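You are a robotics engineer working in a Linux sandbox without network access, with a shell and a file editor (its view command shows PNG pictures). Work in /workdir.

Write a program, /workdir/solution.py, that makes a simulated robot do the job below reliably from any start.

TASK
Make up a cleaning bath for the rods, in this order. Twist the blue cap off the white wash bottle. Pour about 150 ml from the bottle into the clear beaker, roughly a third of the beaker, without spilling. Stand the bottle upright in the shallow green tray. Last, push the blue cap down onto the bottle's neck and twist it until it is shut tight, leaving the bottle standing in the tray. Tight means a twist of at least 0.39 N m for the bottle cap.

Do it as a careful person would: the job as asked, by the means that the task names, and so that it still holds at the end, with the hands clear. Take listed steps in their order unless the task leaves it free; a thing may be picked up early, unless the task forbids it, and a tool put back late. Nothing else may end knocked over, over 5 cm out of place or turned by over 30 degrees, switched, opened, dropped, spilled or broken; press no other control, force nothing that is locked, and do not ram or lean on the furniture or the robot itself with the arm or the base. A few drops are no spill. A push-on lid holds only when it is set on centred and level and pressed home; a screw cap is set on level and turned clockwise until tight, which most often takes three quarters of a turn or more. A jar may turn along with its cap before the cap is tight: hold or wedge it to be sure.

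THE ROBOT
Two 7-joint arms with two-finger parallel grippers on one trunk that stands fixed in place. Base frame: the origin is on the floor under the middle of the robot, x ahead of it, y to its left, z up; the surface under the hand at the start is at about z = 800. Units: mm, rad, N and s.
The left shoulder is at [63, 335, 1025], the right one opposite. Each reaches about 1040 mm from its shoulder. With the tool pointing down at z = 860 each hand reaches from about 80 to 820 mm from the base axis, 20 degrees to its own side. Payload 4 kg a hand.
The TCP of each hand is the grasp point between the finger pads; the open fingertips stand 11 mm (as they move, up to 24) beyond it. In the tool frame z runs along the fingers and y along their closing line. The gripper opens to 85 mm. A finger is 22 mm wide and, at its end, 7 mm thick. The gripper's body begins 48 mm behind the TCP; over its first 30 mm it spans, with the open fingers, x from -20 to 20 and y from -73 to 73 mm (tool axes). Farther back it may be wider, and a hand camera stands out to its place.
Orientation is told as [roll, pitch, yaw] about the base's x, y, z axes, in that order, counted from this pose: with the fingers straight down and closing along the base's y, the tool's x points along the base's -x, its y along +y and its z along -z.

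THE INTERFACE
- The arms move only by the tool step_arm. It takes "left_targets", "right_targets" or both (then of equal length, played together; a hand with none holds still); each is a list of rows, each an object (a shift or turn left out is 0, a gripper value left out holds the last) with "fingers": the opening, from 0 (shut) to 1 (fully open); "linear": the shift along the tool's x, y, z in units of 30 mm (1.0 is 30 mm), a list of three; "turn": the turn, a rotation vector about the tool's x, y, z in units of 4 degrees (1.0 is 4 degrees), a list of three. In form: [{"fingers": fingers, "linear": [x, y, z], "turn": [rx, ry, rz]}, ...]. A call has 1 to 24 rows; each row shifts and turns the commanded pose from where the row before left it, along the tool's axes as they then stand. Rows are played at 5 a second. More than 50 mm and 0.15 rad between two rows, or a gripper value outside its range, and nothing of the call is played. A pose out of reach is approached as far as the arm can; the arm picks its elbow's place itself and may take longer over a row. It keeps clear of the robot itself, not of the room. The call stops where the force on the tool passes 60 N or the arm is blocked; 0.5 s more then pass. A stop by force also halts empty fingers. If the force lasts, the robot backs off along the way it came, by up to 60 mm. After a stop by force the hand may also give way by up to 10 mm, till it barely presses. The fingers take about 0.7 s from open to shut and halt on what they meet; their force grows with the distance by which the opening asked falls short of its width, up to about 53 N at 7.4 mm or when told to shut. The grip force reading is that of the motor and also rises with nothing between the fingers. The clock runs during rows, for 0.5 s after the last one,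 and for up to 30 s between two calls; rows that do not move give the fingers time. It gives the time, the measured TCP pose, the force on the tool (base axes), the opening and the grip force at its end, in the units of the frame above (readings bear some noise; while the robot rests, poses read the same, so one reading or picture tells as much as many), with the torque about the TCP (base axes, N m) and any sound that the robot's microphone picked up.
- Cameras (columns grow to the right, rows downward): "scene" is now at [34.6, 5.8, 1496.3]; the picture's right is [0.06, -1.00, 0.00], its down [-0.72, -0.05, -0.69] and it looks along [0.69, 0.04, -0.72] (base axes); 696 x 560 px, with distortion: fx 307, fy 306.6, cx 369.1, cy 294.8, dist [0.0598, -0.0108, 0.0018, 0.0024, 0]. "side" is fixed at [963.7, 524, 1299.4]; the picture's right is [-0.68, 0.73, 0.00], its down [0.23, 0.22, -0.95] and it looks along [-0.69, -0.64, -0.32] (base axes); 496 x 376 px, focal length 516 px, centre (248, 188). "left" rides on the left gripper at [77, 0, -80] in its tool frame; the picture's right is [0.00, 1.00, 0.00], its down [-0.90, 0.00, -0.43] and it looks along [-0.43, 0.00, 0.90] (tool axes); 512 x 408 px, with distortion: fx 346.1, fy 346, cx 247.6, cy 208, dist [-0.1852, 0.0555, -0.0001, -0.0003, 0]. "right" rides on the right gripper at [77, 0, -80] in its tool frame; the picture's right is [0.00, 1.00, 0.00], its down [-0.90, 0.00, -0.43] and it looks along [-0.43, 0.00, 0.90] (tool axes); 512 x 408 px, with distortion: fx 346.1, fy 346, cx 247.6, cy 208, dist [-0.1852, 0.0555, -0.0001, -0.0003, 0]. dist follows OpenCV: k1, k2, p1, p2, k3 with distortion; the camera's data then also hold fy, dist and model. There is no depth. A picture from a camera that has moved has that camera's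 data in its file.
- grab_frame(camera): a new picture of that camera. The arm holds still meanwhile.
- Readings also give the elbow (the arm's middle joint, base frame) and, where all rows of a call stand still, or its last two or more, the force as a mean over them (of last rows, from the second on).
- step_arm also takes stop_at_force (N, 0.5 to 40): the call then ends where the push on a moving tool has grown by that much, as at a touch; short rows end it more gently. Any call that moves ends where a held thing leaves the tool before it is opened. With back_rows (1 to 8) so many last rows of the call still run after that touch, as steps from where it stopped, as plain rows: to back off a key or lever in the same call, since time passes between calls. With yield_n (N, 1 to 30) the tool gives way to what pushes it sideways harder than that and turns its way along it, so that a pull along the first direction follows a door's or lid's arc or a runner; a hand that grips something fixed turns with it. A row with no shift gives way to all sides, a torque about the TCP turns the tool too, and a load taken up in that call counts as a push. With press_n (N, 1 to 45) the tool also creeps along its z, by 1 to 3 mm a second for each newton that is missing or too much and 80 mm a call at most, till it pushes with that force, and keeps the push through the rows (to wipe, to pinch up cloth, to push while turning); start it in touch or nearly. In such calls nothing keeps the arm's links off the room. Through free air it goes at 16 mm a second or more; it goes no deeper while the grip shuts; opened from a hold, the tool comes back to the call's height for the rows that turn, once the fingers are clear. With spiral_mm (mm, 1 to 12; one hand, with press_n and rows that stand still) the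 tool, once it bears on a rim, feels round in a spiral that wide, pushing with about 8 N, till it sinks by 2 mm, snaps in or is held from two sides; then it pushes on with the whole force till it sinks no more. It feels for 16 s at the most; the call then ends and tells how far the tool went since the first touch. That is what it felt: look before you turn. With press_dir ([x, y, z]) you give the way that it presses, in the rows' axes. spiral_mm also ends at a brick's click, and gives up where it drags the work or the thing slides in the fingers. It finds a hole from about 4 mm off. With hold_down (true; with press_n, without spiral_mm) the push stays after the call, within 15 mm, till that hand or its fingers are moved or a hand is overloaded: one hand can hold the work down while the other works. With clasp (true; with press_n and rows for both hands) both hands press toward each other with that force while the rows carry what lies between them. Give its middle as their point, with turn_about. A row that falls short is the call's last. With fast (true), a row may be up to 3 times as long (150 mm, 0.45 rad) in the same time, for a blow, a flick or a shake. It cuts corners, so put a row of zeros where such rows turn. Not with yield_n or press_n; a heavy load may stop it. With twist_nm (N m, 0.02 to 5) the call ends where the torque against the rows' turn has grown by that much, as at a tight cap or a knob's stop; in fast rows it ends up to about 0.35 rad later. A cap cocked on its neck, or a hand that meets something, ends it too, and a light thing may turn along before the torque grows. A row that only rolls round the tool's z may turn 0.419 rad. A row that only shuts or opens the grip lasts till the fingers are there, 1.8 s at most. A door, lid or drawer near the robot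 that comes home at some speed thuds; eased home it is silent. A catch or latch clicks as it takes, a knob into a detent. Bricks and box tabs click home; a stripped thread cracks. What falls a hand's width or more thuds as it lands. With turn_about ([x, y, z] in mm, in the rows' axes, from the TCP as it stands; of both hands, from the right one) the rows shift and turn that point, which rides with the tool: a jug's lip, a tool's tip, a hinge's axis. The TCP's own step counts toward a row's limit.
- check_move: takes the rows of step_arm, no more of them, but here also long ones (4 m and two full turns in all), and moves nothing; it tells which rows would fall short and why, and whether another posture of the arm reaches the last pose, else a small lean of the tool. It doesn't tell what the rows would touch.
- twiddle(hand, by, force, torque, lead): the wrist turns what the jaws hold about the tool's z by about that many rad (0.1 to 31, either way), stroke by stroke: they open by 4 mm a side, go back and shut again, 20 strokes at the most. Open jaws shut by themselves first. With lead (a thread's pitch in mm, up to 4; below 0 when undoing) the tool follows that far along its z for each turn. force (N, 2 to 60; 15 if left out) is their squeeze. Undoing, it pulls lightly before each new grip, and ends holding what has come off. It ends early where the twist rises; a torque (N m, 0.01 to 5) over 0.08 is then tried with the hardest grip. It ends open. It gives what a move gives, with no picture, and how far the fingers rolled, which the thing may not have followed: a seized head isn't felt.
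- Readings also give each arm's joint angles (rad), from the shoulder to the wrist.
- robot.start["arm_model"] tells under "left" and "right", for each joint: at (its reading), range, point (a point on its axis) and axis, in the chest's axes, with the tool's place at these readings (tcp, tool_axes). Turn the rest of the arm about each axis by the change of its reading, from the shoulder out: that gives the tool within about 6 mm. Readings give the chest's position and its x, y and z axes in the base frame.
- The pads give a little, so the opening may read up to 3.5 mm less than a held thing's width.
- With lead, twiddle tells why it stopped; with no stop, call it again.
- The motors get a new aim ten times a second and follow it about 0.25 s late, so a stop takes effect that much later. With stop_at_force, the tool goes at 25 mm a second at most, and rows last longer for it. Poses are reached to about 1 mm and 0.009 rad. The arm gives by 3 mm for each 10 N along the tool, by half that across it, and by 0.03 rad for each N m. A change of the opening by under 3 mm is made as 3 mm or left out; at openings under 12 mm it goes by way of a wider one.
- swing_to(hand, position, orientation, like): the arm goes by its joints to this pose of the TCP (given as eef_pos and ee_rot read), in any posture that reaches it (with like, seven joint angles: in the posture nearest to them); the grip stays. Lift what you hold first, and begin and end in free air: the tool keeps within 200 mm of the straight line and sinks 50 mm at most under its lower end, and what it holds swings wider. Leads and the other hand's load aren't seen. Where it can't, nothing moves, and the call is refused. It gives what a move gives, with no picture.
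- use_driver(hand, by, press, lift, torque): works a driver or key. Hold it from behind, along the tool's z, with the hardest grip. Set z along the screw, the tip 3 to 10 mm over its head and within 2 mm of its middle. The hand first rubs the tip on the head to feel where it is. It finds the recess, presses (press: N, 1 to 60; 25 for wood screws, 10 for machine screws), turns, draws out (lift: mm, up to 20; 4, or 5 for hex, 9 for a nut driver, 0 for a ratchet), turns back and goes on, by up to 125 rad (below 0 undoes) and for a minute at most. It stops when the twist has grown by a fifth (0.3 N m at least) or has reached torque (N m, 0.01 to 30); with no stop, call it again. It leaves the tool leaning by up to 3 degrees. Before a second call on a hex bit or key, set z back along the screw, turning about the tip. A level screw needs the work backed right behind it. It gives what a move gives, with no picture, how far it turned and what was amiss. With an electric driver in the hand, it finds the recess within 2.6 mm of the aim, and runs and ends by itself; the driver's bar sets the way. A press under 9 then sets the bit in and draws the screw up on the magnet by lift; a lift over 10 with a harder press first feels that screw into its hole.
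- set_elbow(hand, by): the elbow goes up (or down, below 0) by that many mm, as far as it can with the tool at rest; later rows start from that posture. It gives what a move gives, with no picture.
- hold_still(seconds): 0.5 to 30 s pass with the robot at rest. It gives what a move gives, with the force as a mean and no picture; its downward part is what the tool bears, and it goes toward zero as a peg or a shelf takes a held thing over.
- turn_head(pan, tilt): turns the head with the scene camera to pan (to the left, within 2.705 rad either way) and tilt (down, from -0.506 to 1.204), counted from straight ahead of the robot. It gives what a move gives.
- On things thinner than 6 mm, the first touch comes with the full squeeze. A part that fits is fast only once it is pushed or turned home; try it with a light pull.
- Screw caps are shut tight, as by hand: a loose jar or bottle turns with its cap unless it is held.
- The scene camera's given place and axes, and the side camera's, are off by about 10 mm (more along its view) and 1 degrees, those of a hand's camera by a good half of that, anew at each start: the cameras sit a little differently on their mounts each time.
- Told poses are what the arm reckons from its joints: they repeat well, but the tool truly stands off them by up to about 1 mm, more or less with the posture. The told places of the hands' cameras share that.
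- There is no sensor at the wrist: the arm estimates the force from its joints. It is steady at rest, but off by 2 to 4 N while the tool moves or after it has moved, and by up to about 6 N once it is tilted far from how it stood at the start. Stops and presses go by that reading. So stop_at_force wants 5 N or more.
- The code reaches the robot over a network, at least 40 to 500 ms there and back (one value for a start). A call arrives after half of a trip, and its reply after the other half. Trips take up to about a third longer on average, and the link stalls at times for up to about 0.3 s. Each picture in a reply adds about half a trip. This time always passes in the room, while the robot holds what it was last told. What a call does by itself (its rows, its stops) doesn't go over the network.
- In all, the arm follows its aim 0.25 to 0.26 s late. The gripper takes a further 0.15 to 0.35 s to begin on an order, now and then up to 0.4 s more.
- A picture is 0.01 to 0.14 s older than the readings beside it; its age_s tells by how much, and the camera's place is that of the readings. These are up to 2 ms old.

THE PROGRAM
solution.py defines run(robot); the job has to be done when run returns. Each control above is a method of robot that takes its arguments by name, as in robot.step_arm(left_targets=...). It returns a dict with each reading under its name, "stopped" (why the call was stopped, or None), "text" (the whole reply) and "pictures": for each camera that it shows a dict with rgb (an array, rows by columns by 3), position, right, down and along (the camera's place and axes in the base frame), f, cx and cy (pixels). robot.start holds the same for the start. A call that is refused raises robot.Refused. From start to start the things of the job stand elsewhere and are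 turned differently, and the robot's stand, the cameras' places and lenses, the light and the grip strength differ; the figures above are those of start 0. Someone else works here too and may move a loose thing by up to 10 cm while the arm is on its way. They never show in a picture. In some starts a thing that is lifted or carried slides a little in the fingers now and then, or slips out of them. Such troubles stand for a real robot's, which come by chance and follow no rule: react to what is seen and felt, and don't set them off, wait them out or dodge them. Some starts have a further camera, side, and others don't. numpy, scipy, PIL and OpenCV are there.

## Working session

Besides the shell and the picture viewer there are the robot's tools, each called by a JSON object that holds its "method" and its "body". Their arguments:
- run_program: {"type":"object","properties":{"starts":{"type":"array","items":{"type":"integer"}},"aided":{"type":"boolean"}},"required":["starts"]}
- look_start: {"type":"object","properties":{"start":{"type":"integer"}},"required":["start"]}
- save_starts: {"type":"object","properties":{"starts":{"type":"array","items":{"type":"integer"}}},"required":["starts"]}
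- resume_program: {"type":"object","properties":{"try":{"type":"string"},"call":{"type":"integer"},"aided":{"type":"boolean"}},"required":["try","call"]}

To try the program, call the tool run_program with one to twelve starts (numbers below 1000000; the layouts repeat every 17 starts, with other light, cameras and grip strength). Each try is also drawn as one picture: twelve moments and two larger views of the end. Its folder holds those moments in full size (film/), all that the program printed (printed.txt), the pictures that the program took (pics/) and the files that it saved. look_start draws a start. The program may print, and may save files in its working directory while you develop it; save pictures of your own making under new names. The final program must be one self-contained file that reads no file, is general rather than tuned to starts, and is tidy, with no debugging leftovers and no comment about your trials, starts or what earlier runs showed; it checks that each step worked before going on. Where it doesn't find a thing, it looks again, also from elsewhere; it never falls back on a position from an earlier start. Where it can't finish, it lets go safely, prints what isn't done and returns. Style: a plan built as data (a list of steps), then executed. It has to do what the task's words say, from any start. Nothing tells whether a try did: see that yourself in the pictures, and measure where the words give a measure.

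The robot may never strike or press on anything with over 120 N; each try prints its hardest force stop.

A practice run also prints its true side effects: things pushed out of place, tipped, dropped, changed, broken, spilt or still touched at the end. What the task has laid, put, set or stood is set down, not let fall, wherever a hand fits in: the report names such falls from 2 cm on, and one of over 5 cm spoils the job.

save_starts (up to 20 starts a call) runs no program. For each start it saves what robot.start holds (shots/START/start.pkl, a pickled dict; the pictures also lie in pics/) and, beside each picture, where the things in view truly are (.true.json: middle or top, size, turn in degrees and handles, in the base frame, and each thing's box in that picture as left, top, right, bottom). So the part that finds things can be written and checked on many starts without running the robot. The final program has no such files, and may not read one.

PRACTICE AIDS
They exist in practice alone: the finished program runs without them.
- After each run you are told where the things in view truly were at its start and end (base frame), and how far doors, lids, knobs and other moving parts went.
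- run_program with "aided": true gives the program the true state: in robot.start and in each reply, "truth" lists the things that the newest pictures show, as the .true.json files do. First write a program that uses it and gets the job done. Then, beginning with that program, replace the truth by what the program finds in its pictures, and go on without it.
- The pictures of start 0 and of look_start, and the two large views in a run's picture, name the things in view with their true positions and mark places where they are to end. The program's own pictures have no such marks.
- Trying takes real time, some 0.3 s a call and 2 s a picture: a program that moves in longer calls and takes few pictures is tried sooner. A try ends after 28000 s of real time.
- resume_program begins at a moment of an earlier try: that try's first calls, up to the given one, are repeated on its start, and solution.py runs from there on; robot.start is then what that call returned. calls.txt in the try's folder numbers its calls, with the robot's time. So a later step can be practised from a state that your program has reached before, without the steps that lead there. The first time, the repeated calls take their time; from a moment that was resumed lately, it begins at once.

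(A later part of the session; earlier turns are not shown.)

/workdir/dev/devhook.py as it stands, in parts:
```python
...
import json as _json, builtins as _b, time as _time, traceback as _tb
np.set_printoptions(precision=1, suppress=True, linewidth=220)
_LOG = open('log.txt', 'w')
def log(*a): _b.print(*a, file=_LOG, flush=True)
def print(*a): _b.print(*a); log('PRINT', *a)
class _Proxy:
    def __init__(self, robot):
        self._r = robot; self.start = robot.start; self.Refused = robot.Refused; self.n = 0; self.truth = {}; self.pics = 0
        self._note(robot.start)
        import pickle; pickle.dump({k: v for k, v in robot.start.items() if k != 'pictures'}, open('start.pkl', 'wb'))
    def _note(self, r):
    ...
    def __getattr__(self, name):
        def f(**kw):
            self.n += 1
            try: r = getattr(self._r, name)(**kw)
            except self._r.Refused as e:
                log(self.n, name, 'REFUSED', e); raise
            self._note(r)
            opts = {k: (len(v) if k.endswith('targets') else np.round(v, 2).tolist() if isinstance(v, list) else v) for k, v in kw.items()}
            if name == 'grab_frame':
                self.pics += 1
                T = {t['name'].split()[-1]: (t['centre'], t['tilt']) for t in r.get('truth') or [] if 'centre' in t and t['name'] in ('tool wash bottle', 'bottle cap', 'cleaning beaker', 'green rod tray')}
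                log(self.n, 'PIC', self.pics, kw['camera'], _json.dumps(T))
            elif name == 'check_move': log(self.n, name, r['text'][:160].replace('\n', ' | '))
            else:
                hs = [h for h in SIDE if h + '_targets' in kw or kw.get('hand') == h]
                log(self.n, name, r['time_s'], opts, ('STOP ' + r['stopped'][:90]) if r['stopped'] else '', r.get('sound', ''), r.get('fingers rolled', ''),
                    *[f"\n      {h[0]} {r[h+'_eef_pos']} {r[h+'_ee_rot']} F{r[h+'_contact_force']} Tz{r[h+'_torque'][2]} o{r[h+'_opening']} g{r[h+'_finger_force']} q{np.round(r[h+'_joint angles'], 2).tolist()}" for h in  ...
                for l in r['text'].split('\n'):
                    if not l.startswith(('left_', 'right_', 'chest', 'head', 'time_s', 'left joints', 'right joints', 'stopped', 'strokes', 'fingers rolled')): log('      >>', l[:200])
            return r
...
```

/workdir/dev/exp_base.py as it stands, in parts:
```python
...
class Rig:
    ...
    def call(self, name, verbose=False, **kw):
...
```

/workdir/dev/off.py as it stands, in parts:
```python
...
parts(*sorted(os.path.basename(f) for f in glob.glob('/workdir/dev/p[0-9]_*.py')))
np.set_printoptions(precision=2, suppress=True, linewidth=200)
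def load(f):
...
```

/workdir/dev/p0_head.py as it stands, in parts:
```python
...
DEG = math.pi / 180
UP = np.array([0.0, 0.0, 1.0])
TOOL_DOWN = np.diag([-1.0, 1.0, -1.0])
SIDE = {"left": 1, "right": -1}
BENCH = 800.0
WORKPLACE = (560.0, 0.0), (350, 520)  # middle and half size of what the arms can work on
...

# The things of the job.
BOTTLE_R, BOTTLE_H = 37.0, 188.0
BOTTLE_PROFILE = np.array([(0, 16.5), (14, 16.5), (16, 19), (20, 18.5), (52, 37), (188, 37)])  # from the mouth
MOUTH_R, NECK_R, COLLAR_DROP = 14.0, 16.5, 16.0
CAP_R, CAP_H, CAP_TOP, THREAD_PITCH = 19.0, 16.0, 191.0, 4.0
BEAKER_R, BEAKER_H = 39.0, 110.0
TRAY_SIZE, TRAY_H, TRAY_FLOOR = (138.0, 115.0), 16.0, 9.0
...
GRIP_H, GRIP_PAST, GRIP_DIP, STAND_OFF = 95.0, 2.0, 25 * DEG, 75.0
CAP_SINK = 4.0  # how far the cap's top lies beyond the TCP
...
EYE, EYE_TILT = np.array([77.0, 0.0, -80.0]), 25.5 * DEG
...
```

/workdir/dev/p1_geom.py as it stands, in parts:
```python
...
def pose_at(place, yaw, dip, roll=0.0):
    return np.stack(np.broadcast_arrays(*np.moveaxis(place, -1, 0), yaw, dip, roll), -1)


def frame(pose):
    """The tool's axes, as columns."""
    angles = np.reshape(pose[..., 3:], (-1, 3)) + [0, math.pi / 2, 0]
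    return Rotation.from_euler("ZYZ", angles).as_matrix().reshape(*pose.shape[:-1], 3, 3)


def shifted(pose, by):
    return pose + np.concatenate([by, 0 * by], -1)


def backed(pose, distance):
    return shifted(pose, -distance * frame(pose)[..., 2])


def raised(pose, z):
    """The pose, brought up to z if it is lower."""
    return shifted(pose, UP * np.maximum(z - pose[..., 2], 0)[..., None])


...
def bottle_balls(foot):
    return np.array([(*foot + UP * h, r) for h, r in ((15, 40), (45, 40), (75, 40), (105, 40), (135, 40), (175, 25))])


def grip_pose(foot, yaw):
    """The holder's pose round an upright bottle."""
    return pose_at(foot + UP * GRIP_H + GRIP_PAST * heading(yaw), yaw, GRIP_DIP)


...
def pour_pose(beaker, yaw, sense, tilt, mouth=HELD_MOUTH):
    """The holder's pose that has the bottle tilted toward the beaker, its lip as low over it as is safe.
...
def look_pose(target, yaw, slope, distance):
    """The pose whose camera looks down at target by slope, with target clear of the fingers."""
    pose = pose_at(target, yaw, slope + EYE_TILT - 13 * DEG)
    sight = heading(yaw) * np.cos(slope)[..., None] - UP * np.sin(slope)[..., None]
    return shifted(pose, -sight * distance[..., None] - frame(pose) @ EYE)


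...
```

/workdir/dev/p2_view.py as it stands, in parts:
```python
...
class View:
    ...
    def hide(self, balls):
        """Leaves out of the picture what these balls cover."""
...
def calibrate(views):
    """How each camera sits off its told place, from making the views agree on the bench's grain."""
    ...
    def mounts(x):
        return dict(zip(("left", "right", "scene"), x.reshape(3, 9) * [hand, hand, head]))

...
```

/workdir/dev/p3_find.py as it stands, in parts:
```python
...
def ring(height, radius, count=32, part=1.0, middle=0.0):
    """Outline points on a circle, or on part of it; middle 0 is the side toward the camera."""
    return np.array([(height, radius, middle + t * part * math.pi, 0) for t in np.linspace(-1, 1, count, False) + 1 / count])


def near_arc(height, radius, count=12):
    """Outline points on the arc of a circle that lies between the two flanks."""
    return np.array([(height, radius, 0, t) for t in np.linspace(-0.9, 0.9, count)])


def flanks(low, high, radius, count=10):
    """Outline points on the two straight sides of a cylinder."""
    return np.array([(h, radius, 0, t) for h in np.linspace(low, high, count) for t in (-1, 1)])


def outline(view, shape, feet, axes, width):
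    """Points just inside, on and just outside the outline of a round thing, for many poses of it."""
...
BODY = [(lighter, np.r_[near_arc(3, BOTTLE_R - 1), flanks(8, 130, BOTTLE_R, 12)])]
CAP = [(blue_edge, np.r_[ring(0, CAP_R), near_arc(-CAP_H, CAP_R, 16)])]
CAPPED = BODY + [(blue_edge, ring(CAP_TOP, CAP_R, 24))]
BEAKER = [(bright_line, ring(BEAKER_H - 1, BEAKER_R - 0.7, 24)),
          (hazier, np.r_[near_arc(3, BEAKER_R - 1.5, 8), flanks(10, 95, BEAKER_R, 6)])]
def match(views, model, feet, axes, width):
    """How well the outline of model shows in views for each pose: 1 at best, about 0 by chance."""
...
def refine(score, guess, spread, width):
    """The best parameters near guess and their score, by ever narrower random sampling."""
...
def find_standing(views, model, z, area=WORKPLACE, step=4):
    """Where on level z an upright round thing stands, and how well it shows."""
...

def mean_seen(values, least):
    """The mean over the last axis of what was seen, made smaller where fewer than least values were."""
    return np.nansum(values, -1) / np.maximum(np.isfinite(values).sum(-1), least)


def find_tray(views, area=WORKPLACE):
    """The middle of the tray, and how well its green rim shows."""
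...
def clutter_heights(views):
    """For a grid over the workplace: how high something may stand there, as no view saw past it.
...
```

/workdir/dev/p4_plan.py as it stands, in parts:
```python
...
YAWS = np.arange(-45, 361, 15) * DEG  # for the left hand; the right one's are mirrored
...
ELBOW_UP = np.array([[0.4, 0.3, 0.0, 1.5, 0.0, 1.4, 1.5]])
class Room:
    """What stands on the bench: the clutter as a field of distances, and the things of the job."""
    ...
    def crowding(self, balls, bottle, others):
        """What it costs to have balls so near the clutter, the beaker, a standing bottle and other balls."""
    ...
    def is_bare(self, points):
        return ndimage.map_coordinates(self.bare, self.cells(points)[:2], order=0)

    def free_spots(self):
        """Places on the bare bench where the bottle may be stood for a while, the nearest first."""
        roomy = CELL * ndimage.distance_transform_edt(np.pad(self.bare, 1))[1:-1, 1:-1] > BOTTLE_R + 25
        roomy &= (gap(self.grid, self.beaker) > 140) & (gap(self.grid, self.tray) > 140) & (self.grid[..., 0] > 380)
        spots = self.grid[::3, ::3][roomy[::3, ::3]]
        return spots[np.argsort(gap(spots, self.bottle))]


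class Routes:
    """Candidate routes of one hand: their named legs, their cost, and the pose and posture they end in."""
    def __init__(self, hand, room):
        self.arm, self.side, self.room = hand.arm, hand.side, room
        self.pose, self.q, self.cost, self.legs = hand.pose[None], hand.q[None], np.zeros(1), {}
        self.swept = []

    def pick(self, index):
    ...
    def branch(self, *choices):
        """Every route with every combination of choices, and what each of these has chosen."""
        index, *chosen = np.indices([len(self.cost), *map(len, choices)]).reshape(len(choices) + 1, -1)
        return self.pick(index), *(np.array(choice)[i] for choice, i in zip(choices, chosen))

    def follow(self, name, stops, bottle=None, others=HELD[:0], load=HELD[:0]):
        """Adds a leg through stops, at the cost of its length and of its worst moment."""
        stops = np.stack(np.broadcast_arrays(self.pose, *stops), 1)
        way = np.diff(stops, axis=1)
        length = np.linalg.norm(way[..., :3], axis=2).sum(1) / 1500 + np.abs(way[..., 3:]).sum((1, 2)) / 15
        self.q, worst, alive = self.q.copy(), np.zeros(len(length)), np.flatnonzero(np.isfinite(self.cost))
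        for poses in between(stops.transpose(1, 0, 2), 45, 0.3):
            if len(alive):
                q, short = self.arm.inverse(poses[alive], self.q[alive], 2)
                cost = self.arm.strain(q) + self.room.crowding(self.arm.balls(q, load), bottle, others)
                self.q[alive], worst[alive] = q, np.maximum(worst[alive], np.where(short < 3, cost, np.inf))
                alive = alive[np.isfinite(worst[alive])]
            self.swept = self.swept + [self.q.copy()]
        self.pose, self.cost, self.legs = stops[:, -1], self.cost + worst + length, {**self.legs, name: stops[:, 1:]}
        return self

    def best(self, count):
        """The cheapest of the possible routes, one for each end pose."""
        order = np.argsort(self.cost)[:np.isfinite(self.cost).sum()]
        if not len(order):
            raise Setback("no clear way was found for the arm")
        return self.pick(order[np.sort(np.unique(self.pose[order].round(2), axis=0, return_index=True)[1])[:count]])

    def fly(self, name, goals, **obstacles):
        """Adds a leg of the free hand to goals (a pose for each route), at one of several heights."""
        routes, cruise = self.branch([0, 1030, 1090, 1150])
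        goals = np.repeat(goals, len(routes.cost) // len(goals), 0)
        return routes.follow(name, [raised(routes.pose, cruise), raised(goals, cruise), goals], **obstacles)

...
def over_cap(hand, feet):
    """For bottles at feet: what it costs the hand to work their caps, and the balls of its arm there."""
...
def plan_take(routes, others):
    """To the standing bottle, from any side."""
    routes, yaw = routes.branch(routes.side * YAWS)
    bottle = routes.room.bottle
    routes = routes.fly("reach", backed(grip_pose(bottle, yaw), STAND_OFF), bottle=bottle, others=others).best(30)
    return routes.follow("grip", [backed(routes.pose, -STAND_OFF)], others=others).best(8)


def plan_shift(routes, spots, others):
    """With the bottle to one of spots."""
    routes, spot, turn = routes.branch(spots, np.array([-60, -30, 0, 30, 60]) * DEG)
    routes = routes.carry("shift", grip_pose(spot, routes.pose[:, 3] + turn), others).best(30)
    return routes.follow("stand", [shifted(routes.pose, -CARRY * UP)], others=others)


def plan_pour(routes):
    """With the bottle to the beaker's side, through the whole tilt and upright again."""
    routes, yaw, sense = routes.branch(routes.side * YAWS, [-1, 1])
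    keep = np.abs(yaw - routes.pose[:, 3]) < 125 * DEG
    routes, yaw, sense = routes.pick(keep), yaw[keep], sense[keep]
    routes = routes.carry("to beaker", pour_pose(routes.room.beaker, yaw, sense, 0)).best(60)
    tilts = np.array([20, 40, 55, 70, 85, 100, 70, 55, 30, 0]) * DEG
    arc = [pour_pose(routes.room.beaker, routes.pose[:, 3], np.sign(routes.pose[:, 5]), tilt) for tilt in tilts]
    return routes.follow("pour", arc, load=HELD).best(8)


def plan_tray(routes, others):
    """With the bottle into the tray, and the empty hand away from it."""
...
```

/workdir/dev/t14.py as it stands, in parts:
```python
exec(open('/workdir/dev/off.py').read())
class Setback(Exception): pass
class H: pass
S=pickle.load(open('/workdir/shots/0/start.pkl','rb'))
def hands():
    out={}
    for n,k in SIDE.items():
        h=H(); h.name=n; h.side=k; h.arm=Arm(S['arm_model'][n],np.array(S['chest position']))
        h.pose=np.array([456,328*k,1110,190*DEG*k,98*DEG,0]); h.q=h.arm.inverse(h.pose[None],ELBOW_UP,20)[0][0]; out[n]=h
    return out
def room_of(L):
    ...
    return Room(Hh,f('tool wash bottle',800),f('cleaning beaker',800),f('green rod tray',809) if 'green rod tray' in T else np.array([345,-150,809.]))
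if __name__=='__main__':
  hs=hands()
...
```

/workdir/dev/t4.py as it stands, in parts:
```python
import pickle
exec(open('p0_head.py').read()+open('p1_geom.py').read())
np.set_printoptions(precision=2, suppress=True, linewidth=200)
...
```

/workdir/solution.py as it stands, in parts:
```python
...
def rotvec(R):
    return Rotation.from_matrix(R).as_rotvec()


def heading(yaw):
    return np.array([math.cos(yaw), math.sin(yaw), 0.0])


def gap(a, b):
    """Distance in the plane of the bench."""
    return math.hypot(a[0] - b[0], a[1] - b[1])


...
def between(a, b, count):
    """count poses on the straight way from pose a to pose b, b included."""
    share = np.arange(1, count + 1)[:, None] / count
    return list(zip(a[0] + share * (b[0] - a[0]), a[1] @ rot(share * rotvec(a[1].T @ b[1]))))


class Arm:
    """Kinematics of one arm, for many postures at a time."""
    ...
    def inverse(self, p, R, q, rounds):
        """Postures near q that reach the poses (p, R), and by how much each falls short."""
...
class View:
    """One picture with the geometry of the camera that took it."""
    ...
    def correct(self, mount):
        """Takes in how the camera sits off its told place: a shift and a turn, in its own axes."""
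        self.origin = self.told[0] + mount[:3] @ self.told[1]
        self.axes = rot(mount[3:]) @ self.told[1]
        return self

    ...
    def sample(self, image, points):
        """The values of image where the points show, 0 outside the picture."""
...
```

View /workdir/pics/m.png

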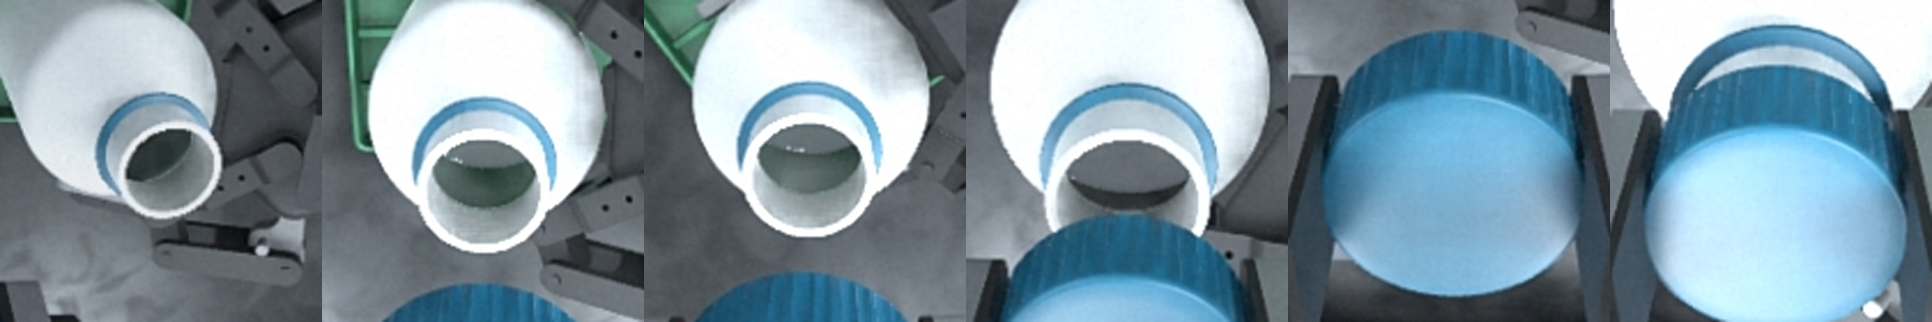

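```bash
cd /workdir/dev; python3 - <<'EOF'
s=open('p3_find.py').read()
s=s.replace("CAPPED = BODY + [(blue_edge, ring(CAP_TOP, CAP_R, 24))]",
'''MOUTH = [(darker, ring(0, MOUTH_R, 16, 0.45)), (lighter, ring(0, NECK_R, 16, 0.4, math.pi)),
         (blue_edge, ring(-COLLAR_DROP - 1, CAP_R, 16, 0.45))]
CAPPED = BODY + [(blue_edge, ring(CAP_TOP, CAP_R, 24))]
UNCAPPED = BODY + [(blue_edge, ring(BOTTLE_H - COLLAR_DROP - 1, CAP_R, 8, 0.45))]''')
s=s.replace('''def mean_seen(''','''def find_top(view, model, guess, spread):
    """Where exactly an upright cap or mouth is that lies near guess, and how well it shows."""
    return refine(lambda places, width: match([view], model, places, UP, width), guess, spread, max(spread))


def find_held_cap(view, tcp, axes):
    """The middle of the top of the cap in the fingers, in the tool frame, its lean, and how well it shows."""
    def score(trials, width):
        lean = trials[:, 3]
        return match([view], CAP, tcp + trials[:, :3] @ axes.T, np.c_[np.sin(lean), 0 * lean, -np.cos(lean)] @ axes.T, width)

    found, quality = refine(score, [0, 0, CAP_SINK, 0], [4, 1, 4, 0.08], 5)
    return found[:3], found[3], quality


def liquid_level(view, empty, beaker):
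    """The height of the liquid's surface over the bench, and how well it shows against a view of the empty beaker.

    Both the near and the far edge of the surface are lighter below than above."""
    heights = np.arange(0, BEAKER_H - 10, 0.5)
    shape = np.concatenate([ring(h, BORE_R, 15, 0.3, middle) for h in heights for middle in (0, math.pi)])
    points = outline(view, shape, beaker[None], UP, 0)[1].reshape(len(heights), -1, 3)
    change = np.nan_to_num(view.sample(view.light, points) - empty.sample(empty.light, points))
    edges = np.tanh(-ndimage.gaussian_filter1d(change, 2.5, axis=0, order=1) / 0.01).mean(1)
    return heights[edges.argmax()], edges.max()


def mean_seen(''')
open('p3_find.py','w').write(s)
s=open('p0_head.py').read()
s=s.replace("BEAKER_R, BEAKER_H = 39.0, 110.0","BEAKER_R, BEAKER_H, BORE_R, BEAKER_FLOOR = 39.0, 110.0, 36.0, 4.0")
s=s.replace("# The things of the job.\n","# The things of the job.\nWANTED_ML, TIGHT_NM = 150.0, 0.6\n")
s+='''class Setback(Exception):
    """A step did not work out; it may be tried again."""


'''
open('p0_head.py','w').write(s)
s=open('p4_plan.py').read()
s=s.replace('''    def fly(self, name, goals, **obstacles):
        """Adds a leg of the free hand to goals (a pose for each route), at one of several heights."""
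        routes, cruise = self.branch([0, 1030, 1090, 1150])''','''    def fly(self, name, goals, heights, **obstacles):
        """Adds a leg of the free hand to goals (a pose for each route), at one of several heights."""
        routes, cruise = self.branch(heights)''')
s=s.replace('''STAND_OFF), bottle=bottle, others=others).best(30)''','''STAND_OFF), [1075, 1140],
                        bottle=bottle, others=others).best(30)''')
s+='''def plan_above(routes, place, yaws, others):
    """To a pose with the fingers straight down at place."""
    routes, yaw = routes.branch(yaws)
    return routes.fly("reach", pose_at(place, yaw, math.pi / 2), [0, 1100, 1150], others=others)


def plan_look(routes, target, slopes, distances, others, swept, shunned=()):
    """To a pose that looks at target and keeps clear of swept, with bare bench behind target if that can be had."""
    routes, yaw, slope, distance = routes.branch(routes.side * YAWS, slopes, distances)
    goals = look_pose(target, yaw, slope, distance)
    eyes = goals[:, :3] + frame(goals) @ EYE
    sight = target + np.linspace(0.15, 0.9, 8)[:, None, None] * (eyes - target)
    blocked = (cdist(sight.reshape(-1, 3), swept[:, :3]) < swept[:, 3] + 25).any(1).reshape(8, -1).mean(0)
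    behind = [target + far * heading(yaw + aside) for far in (60, 85, 110, 135) for aside in (-0.25, 0, 0.25)]
    routes.cost = 8 * blocked + 2 * (1 - routes.room.is_bare(np.array(behind)).mean(0))
    for old in shunned:
        routes.cost = routes.cost + 5 * (np.cos(yaw - old) > 0.8)
    routes = routes.fly("reach", goals, [1090, 1160], bottle=routes.room.bottle, others=others).best(60)
    routes.cost = routes.cost + routes.room.crowding(routes.arm.balls(routes.q), None, swept)
    return routes.best(1)


'''
s=s.replace('''    def best(self, count):''','''    def balls(self, load=HELD[:0]):
        """Balls that cover the arm all along the first route."""
        return self.arm.balls(np.array(self.swept)[::2, 0], load).reshape(-1, 4)

    def best(self, count):''')
open('p4_plan.py','w').write(s)
EOF
cat > p5_hand.py <<'EOF'
# ---------------------------------------------------------------- the hands

class Hand:
    """One arm: its last readings, the pose it was told, and its moves."""

    def __init__(self, robot, name):
        self.robot, self.name, self.side = robot, name, SIDE[name]
        self.arm = Arm(robot.start["arm_model"][name], np.array(robot.start["chest position"]))
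        self.read(robot.start)
        self.pose, self.aim = None, None

    def read(self, reply):
        self.tcp = np.array(reply[self.name + "_eef_pos"])
        self.axes = Rotation.from_euler("xyz", reply[self.name + "_ee_rot"]).as_matrix() @ TOOL_DOWN
        self.q = np.array(reply[self.name + "_joint angles"])
        self.opening = reply[self.name + "_opening"]
        return reply["stopped"] if "stopped" in reply else None

    def balls(self):
        return self.arm.balls(self.q[None])[0]

    def take_stock(self, near):
        """After a call that left the hand somewhere else than told: goes on from where it is."""
        twist = rotvec(self.axes @ frame(near).T)[2]
        self.pose, self.aim = pose_at(self.tcp, near[3] + twist, near[4], near[5]), (self.tcp, self.axes)

    def swing(self, pose):
        q, _ = self.arm.inverse(pose[None], ELBOW_UP, 25)
        self.read(self.robot.swing_to(
            hand=self.name, position=pose[:3].tolist(), like=q[0].tolist(),
            orientation=Rotation.from_matrix(frame(pose) @ TOOL_DOWN).as_euler("xyz").tolist()))
        self.pose, self.aim = pose, (pose[:3], frame(pose))

    def rows(self, rows, **options):
        return self.read(self.robot.step_arm(**{self.name + "_targets": rows}, **options))

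    def move(self, stops, step=40, turn=0.13, **options):
        """Goes along straight lines through stops. Returns why it was stopped, or None."""
        poses = between([self.pose, *stops], step, turn)
        if np.abs(self.aim[1] - frame(self.pose)).max() > 0.005:
            poses.insert(0, self.pose)
        for start in range(0, len(poses), 24):
            part, rows = np.array(poses[start:start + 24]), []
            for place, axes in zip(part[:, :3], frame(part)):
                rows.append({"linear": (self.aim[1].T @ (place - self.aim[0]) / 30).tolist(),
                             "turn": (rotvec(self.aim[1].T @ axes) / (4 * DEG)).tolist()})
                self.aim = place, axes
            stopped = self.rows(rows, **options)
            off = np.linalg.norm(part[:, :3] - self.tcp, axis=1) + 200 * np.linalg.norm(frame(part) - self.axes, axis=(1, 2))
            self.pose = part[-1]
            if stopped or off[-1] > 20:
                self.take_stock(part[off.argmin()])
                return stopped or "the arm fell short of its aim"
        return None

    def go(self, stops, step=40, turn=0.13):
        stopped = self.move(stops, step, turn)
        if stopped:
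            raise Setback(f"the {self.name} arm was stopped: {stopped}")

    def settle(self, pose):
        """Goes to pose and takes out what the arm is then still off by."""
        self.go([pose], 20)
        if np.linalg.norm(self.tcp - pose[:3]) > 0.7:
            self.aim = self.tcp, self.aim[1]
            self.pose = pose_at(self.tcp, *pose[3:])
            self.go([pose])

    def lower(self, depth):
        """Goes down until it meets something, by depth at the most. Tells whether it did."""
        return self.move([shifted(self.pose, -depth * UP)], 4, stop_at_force=6) is not None

    def fingers(self, opening):
        self.rows([{"fingers": opening}, {}, {}])

    def work(self, call):
        """Runs a call in which the hand turns about its fingers and finds its own height."""
        before = self.q[6]
        stopped = call()
        self.take_stock(pose_at(self.tcp, self.pose[3] - self.side * (self.q[6] - before), *self.pose[4:]))
        return stopped or ""

    def twiddle(self, **options):
        return self.work(lambda: self.read(self.robot.twiddle(hand=self.name, **options)))

    def press(self, rows, **options):
        return self.work(lambda: self.rows(rows, **options))

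    def holds(self, radius):
        return -6 < self.opening - 2 * radius < 3


EOF
cat > p6_job.py <<'EOF'
# ---------------------------------------------------------------- the job

SURVEY = np.array([(427, 167, 1163, -66, 68, -75), (403, 158, 1119, -93, 45, -177),
                   (580, 286, 1114, -52, 53, -156), (456, 328, 1110, 190, 98, 0)]) * [1, 1, 1, DEG, DEG, DEG]
NEARBY = (150, 150)  # half size of the area searched for a thing that may have been moved


class Job:
    """What the robot knows and holds, and the steps of the job."""

    def __init__(self, robot):
        self.robot = robot
        self.hands = [Hand(robot, name) for name in SIDE]
        self.holder = self.capper = self.room = None
        self.mounts = {camera: np.zeros(6) for camera in (*SIDE, "scene")}
        self.surveys = 0
        self.holding, self.capped, self.poured = False, True, False
        self.empty_view = None

    # Looking.

    def snap(self, camera):
        return View(camera, self.robot.grab_frame(camera=camera)["pictures"][camera]).correct(self.mounts[camera])

    def snap_past_arms(self, camera):
        return self.snap(camera).hide(np.concatenate([hand.balls() for hand in self.hands]))

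    def find(self, thing, views, area):
        """Where the bottle, the beaker or the tray shows in views, or None."""
        if thing == "tray":
            place, quality = find_tray(views, area)
        elif thing == "beaker":
            place, quality = find_standing(views, BEAKER, BENCH, area, 5)
        else:
            place, quality = find_standing(views, CAPPED if self.capped else UNCAPPED,
                                           BENCH if self.room is None else self.room.bottle[2], area, 7)
        note("find", thing, place, quality)
        return place if quality > 0.4 else None

    def survey(self):
        """Looks the bench over with all cameras, from other places each time."""
        self.robot.turn_head(pan=0.0, tilt=0.85)
        views, aside = [], self.surveys * np.array([-20, 30 * (-1) ** self.surveys, 20])
        self.surveys += 1
        for pose in shifted(SURVEY, aside):
            for hand in self.hands:
                hand.swing(pose * [1, hand.side, 1, hand.side, 1, hand.side])
            views += [self.snap_past_arms(hand.name) for hand in self.hands]
        views.append(self.snap_past_arms("scene"))
        self.mounts = calibrate(views)
        views = [view.correct(self.mounts[view.camera]) for view in views]
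        places = {}
        for thing in ("bottle", "beaker", "tray"):
            places[thing] = self.find(thing, views, WORKPLACE)
            if places[thing] is None:
                raise Setback(f"the {thing} was not found")
            views = [view.hide(bottle_balls(places["bottle"])) for view in views]
        self.room = Room(clutter_heights(views), **places)

    def watch(self, target, slopes, distances, swept, shunned=()):
        """Brings the capper's camera to look at target, out of the way of the balls swept."""
        present = self.holder.balls()
        route = plan_look(Routes(self.capper, self.room), target, np.array(slopes) * DEG, distances,
                          present, np.r_[present, swept], shunned)
        note("watch", route.pose[0], route.cost)
        self.capper.go(route.legs["reach"][0])

    def recheck(self, *things):
        """Finds things again, if need be from other sides. Tells whether one of them has been moved."""
        moved = False
        for thing in things:
            old, shunned = getattr(self.room, thing), []
            while True:
                views = [self.snap_past_arms(camera) for camera in (self.capper.name, "scene")]
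                if thing != "bottle":
                    views = [view.hide(bottle_balls(self.room.bottle)) for view in views]
                place = self.find(thing, views, (old, NEARBY))
                if place is not None:
                    break
                if len(shunned) == 3:
                    raise Setback(f"the {thing} was not found again")
                shunned.append(self.capper.pose[3])
                self.watch(old + 50 * UP, [50, 65], [400], HELD[:0], shunned)
            setattr(self.room, thing, place)
            moved |= gap(place, old) > 10
        return moved

    # The holder.

    def plan(self, holder, capper):
        """The holder's best route through all that is left to do with the bottle."""
        room, routes, waiting = self.room, Routes(holder, self.room), capper.balls()
        (here, _), (_, capping) = over_cap(capper, np.array([room.bottle, room.tray]))
        routes.cost += over_cap(capper, room.tray[None])[0]
        if not self.holding:
            routes = plan_take(routes, waiting)
        if self.capped and here > 0.3:
            spots = room.free_spots()
            routes = plan_shift(routes, spots[over_cap(capper, spots)[0] < 0.05][:16:2], waiting).best(8)
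        if not self.poured:
            routes = plan_pour(routes)
        if not self.in_tray():
            routes = plan_tray(routes, capping)
        routes = routes.best(1)
        note("plan", holder.name, routes.cost, {k: v[0, -1].round(1).tolist() for k, v in routes.legs.items()})
        return routes

    def share_out(self):
        """Decides which hand holds the bottle and which works the cap."""
        options = []
        for holder, capper in (self.hands, self.hands[::-1]):
            try:
                route = self.plan(holder, capper)
                options.append((route.cost[0] + ("shift" in route.legs), holder.name, holder, capper))
            except Setback:
                continue
        if not options:
            raise Setback("neither hand has a clear way to do the job")
        *_, self.holder, self.capper = min(options)

    def in_tray(self):
        return self.poured and self.room.bottle[2] > BENCH + 4

    def bottle_ahead(self, spread):
        """Where the holder's camera sees the bottle just ahead of it, or None."""
        view, foot = self.snap(self.holder.name), self.room.bottle

        def score(places, width):
            return match([view], LOWER_BODY, np.c_[places, np.full(len(places), foot[2])], UP, width)

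        place, quality = refine(score, foot[:2], [spread, spread], 1.5 * spread)
        note("ahead", place, quality)
        return np.r_[place, foot[2]] if quality > 0.4 and gap(place, foot[:2]) < 3 * spread else None

    def take_bottle(self):
        """Makes sure that the holder has the bottle, looking again at each stage of the way."""
        holder, room = self.holder, self.room
        while not self.holding:
            route = self.plan(holder, self.capper)
            self.watch((room.bottle + room.beaker) / 2 + 50 * UP, [50, 65], [450], route.balls(until="grip"))
            *flight, ready = route.legs["reach"][0]
            holder.go(flight)
            if self.recheck("bottle", "beaker"):
                continue
            holder.go([ready])
            for distance in (STAND_OFF / 2, 0):
                seen = self.bottle_ahead(6)
                if seen is None:
                    raise Setback("the bottle is not where it was")
                room.bottle = seen
                aligned = backed(grip_pose(seen, ready[3]), distance)
                holder.go([backed(aligned, STAND_OFF / 2), aligned], 12)
            self.close_on_bottle()

    def close_on_bottle(self):
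        self.holder.fingers(0)
        if not self.holder.holds(BOTTLE_R):
            raise Setback("the fingers did not close on the bottle")
        self.holding = True

    def bear(self, stops, step=15, turn=0.07):
        """Moves the held bottle, and notices if it is lost on the way."""
        stopped = self.holder.move(stops, step, turn)
        foot = self.holder.pose[:3] - GRIP_PAST * heading(self.holder.pose[3])
        self.room.bottle = np.r_[foot[:2], self.room.bottle[2]]
        if stopped and "left the tool" in stopped or not self.holder.holds(BOTTLE_R):
            self.holding = False
            raise Setback("the bottle slipped out of the fingers")
        if stopped:
            raise Setback(f"the arm with the bottle was stopped: {stopped}")

    def stand_bottle(self, z):
        """Sets the bottle down on level z, lets it come upright, and takes it again."""
        holder = self.holder
        self.bear([shifted(holder.pose, UP * (z + GRIP_H + 18 - holder.pose[2]))])
        if not holder.lower(26):
            raise Setback("the bottle did not come to stand")
        holder.fingers(1)
        self.holding, self.room.bottle[2] = False, z
        seen = self.bottle_ahead(4)
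        if seen is None:
            raise Setback("the bottle is not where it was stood")
        self.room.bottle = seen
        holder.go([grip_pose(seen, holder.pose[3])], 8)
        self.close_on_bottle()

    def back_off(self):
        """Opens the holder's fingers and takes them away from the bottle."""
        holder = self.holder
        self.holding = False
        holder.fingers(1)
        if holder.pose[2] < 1070:
            ahead = (self.room.bottle - holder.pose[:3]) @ heading(holder.pose[3])
            away = backed(holder.pose, np.clip(STAND_OFF - ahead, 0, STAND_OFF))
            holder.go([away], 12)
            holder.go([raised(away, 1075)], 25)

    def fetch(self):
        """Takes the bottle and, if the capper can't reach its cap, stands it on a free spot nearer by."""
        self.take_bottle()
        legs = self.plan(self.holder, self.capper).legs
        if "shift" in legs:
            self.bear([*legs["shift up"][0], *legs["shift"][0]])
            self.stand_bottle(BENCH)

    # The cap.

    def hover(self, place, yaws):
        route = plan_above(Routes(self.capper, self.room), place, yaws, self.holder.balls()[13:]).best(1)
        self.capper.go(route.legs["reach"][0])

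    def see_top(self, model, guess, what):
        place, quality = find_top(self.snap(self.capper.name), model, guess, [4, 4, 3])
        note("top", what, place, quality)
        if quality < 0.45:
            raise Setback(f"the {what} does not show where it should")
        return place

    def uncap(self):
        self.fetch()
        capper, top = self.capper, self.room.bottle + CAP_TOP * UP
        self.hover(top + 65 * UP, capper.side * np.arange(90, 271, 30) * DEG)
        capper.fingers(0.7)
        top = self.see_top(CAP, top, "cap")
        capper.settle(pose_at(top + 25 * UP, capper.pose[3], math.pi / 2))
        top = self.see_top(CAP, top, "cap")
        capper.settle(pose_at(top + CAP_SINK * UP, capper.pose[3], math.pi / 2))
        for _ in range(3):
            if "come off" in capper.twiddle(by=-12.0, force=50, lead=-THREAD_PITCH + 0.5):
                break
        else:
            raise Setback("the cap did not come off")
        self.capped = False
        capper.go([shifted(capper.pose, 55 * UP)], 12)
        self.see_top(MOUTH, top - (CAP_TOP - BOTTLE_H) * UP, "open mouth")
        if not capper.holds(CAP_R):
            raise Setback("the cap slipped out of the fingers")

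    # The pour.

    def pour(self):
        self.take_bottle()
        holder, room = self.holder, self.room
        moved = True
        while moved:
            route = self.plan(holder, self.capper)
            self.watch(room.beaker + 65 * UP, [26, 34], [310], route.balls(HELD, until="pour"))
            moved = self.recheck("beaker")
        self.bear([*route.legs["to beaker up"][0], *route.legs["to beaker"][0]])
        yaw, sense = holder.pose[3], np.sign(route.legs["pour"][0, 0, 5])

        def tip(*tilts, step=10):
            self.bear([pour_pose(room.beaker, yaw, sense, tilt * DEG) for tilt in tilts], step, 0.06)

        empty = self.snap(self.capper.name)
        beaker, quality = find_standing([empty], BEAKER, BENCH, (room.beaker, (10, 10)))
        note("beaker", beaker, quality)
        tip(0, 20, 40, 55)
        tilt, ml = 60.0, 0.0
        while ml < WANTED_ML - 5 and tilt < 105:
            tip(tilt)
            self.robot.hold_still(seconds=1.5)
            level, quality = liquid_level(self.snap(self.capper.name), empty, beaker)
            ml = math.pi * BORE_R ** 2 * (level - BEAKER_FLOOR) / 1000 if quality > 0.35 else ml
            note("pour", tilt, level, quality, ml)
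            tilt += np.clip((WANTED_ML - ml) / 35, 0.3, 2.0)
        tip(55, 40, 20, 0)
        self.poured = True
        level, quality = liquid_level(self.snap(self.capper.name), empty, beaker)
        note("poured", level, quality, math.pi * BORE_R ** 2 * (level - BEAKER_FLOOR) / 1000)

    def stand_in_tray(self):
        self.take_bottle()
        moved = True
        while moved:
            route = self.plan(self.holder, self.capper)
            self.watch(self.room.tray, [55, 70], [420], route.balls(HELD))
            moved = self.recheck("tray")
        self.bear([*route.legs["to tray up"][0], *route.legs["to tray"][0]])
        self.stand_bottle(BENCH + TRAY_FLOOR)

    def recap(self):
        self.take_bottle()
        capper, mouth = self.capper, self.room.bottle + BOTTLE_H * UP
        self.hover(mouth + 70 * UP, (capper.side * 150 + np.arange(45, 151, 15)) * DEG)
        mouth = self.see_top(MOUTH, mouth, "open mouth")
        top, lean, quality = find_held_cap(self.snap(capper.name), capper.tcp, capper.axes)
        note("held cap", top, lean, quality)
        pose = pose_at(mouth + 40 * UP, capper.pose[3], math.pi / 2 + lean)
        capper.settle(shifted(pose, -frame(pose) @ top))
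        if not capper.lower(42):
            raise Setback("the cap did not meet the neck")
        note("touch", (capper.tcp + capper.axes @ top - mouth))
        capper.press([{}] * 5, press_n=12)
        for _ in range(2):
            stopped = capper.press([{"turn": [0, 0, 3]}] * 12, press_n=12, twist_nm=TIGHT_NM)
            note("turned", stopped, capper.pose, (capper.tcp + capper.axes @ top - mouth))
            if stopped:
                break
        stopped = capper.twiddle(by=8.0, force=30, torque=TIGHT_NM, lead=THREAD_PITCH - 1)
        note("twiddled", stopped, capper.pose, (capper.tcp + capper.axes @ top - mouth))
        self.capped = True
        capper.fingers(0.7)
        capper.go([shifted(capper.pose, 60 * UP)], 15)
        self.see_top(CAP, mouth + 3 * UP, "cap")

    def finish(self):
        self.back_off()
        self.watch(self.room.bottle + 90 * UP, [50, 65], [420], HELD[:0])
        self.recheck("bottle", "tray")

    def recover(self):
        if self.holder and not self.holding:
            self.back_off()
            self.recheck("bottle")


PLAN = [
    ("look the bench over", Job.survey),
    ("share out the work between the hands", Job.share_out),
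    ("twist the cap off the bottle", Job.uncap),
    ("pour 150 ml into the beaker", Job.pour),
    ("stand the bottle in the tray", Job.stand_in_tray),
    ("screw the cap on tight", Job.recap),
    ("take the hands clear", Job.finish),
]


def run(robot):
    job = Job(robot)
    for name, step in PLAN:
        for attempt in range(4):
            try:
                if attempt:
                    job.recover()
                step(job)
                break
            except Setback as setback:
                print(f"{name}: {setback}")
        else:
            print("not done:", name)
            return
    print("done")
EOF
python3 - <<'EOF'
s=open('p3_find.py').read()
s=s.replace("CAP = [(blue_edge","LOWER_BODY = [(lighter, np.r_[near_arc(3, BOTTLE_R - 1, 8), flanks(8, 45, BOTTLE_R, 12)])]\nCAP = [(blue_edge",1)
open('p3_find.py','w').write(s)
s=open('p4_plan.py').read()
s=s.replace("        self.swept = []\n","        self.swept, self.ends = [], {}\n")
s=s.replace("        self.pose, self.cost, self.legs = stops","        self.ends = {**self.ends, name: len(self.swept)}\n        self.pose, self.cost, self.legs = stops")
s=s.replace('''    def balls(self, load=HELD[:0]):
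        """Balls that cover the arm all along the first route."""
        return self.arm.balls(np.array(self.swept)[::2, 0], load).reshape(-1, 4)''','''    def balls(self, load=HELD[:0], until=None):
        """Balls that cover the arm along the first route, up to the end of a leg."""
        return self.arm.balls(np.array(self.swept)[:self.ends.get(until)][::-2, 0], load).reshape(-1, 4)''')
open('p4_plan.py','w').write(s)
s=open('devhook.py').read()
s=s.replace("def print(*a)","def note(*a): log('   NOTE', *[round(x, 2) if isinstance(x, float) else np.round(x, 2) if isinstance(x, np.ndarray) else x for x in a])\ndef print(*a)")
s=s.replace("np.set_printoptions(precision=1","np.set_printoptions(precision=2")
s=s.replace("log(self.n, 'PIC', self.pics, kw['camera'], _json.dumps(T))","log(self.n, 'PIC', self.pics, kw['camera'], _json.dumps(T))")
open('devhook.py','w').write(s)
EOF
cat > build.sh <<'EOF'
#!/bin/bash
cd /workdir/dev; cat p[0-9]_*.py "$@" > ../solution.py; python3 -m pyflakes ../solution.py 2>/dev/null; python3 -c "import ast;ast.parse(open('/workdir/solution.py').read())"; wc -l ../solution.py
EOF
chmod +x build.sh; ./build.sh devhook.py
cat > t16.py <<'EOF'
exec(open('/workdir/dev/t14.py').read().split("if __name__")[0].replace("class Setback(Exception): pass",""))
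hs=hands(); room=room_of(5); h,c=hs['left'],hs['right']
r=plan_take(Routes(h,room),c.arm.balls(c.q[None])[0]); r=plan_pour(r).best(1)
t=time.time(); l=plan_look(Routes(c,room),room.beaker+65*UP,np.array([26,34])*DEG,[310],h.arm.balls(h.q[None])[0],r.balls(HELD,until='pour')); print(l.pose,l.cost,r.pose,time.time()-t)
l=plan_above(Routes(c,room),room.bottle+256*UP,-np.arange(90,271,30)*DEG,HELD[:0]).best(1); print(l.pose,l.cost)
P=l.pose[0]; print(frame(pose_at(P[:3],0.,math.pi/2+0.1))@[math.sin(.1),0,-math.cos(.1)])
print(frame(grip_pose(np.zeros(3),0.))@HELD_MOUTH+grip_pose(np.zeros(3),0.)[:3])
EOF
python3 t16.py
```

```text
1189 ../solution.pyTraceback (most recent call last):
  File "/workdir/dev/t16.py", line 4, in <module>
    t=time.time(); l=plan_look(Routes(c,room),room.beaker+65*UP,np.array([26,34])*DEG,[310],h.arm.balls(h.q[None])[0],r.balls(HELD,until='pour')); print(l.pose,l.cost,r.pose,time.time()-t)
                     ~~~~~~~~~^^^^^^^^^^^^^^^^^^^^^^^^^^^^^^^^^^^^^^^^^^^^^^^^^^^^^^^^^^^^^^^^^^^^^^^^^^^^^^^^^^^^^^^^^^^^^^^^^^^^^^^^^^^^^^^^^^^
  File "p4_plan.py", line 179, in plan_look
    return routes.best(1)
           ~~~~~~~~~~~^^^
  File "p4_plan.py", line 92, in best
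    raise Setback("no clear way was found for the arm")
Setback: no clear way was found for the arm
```

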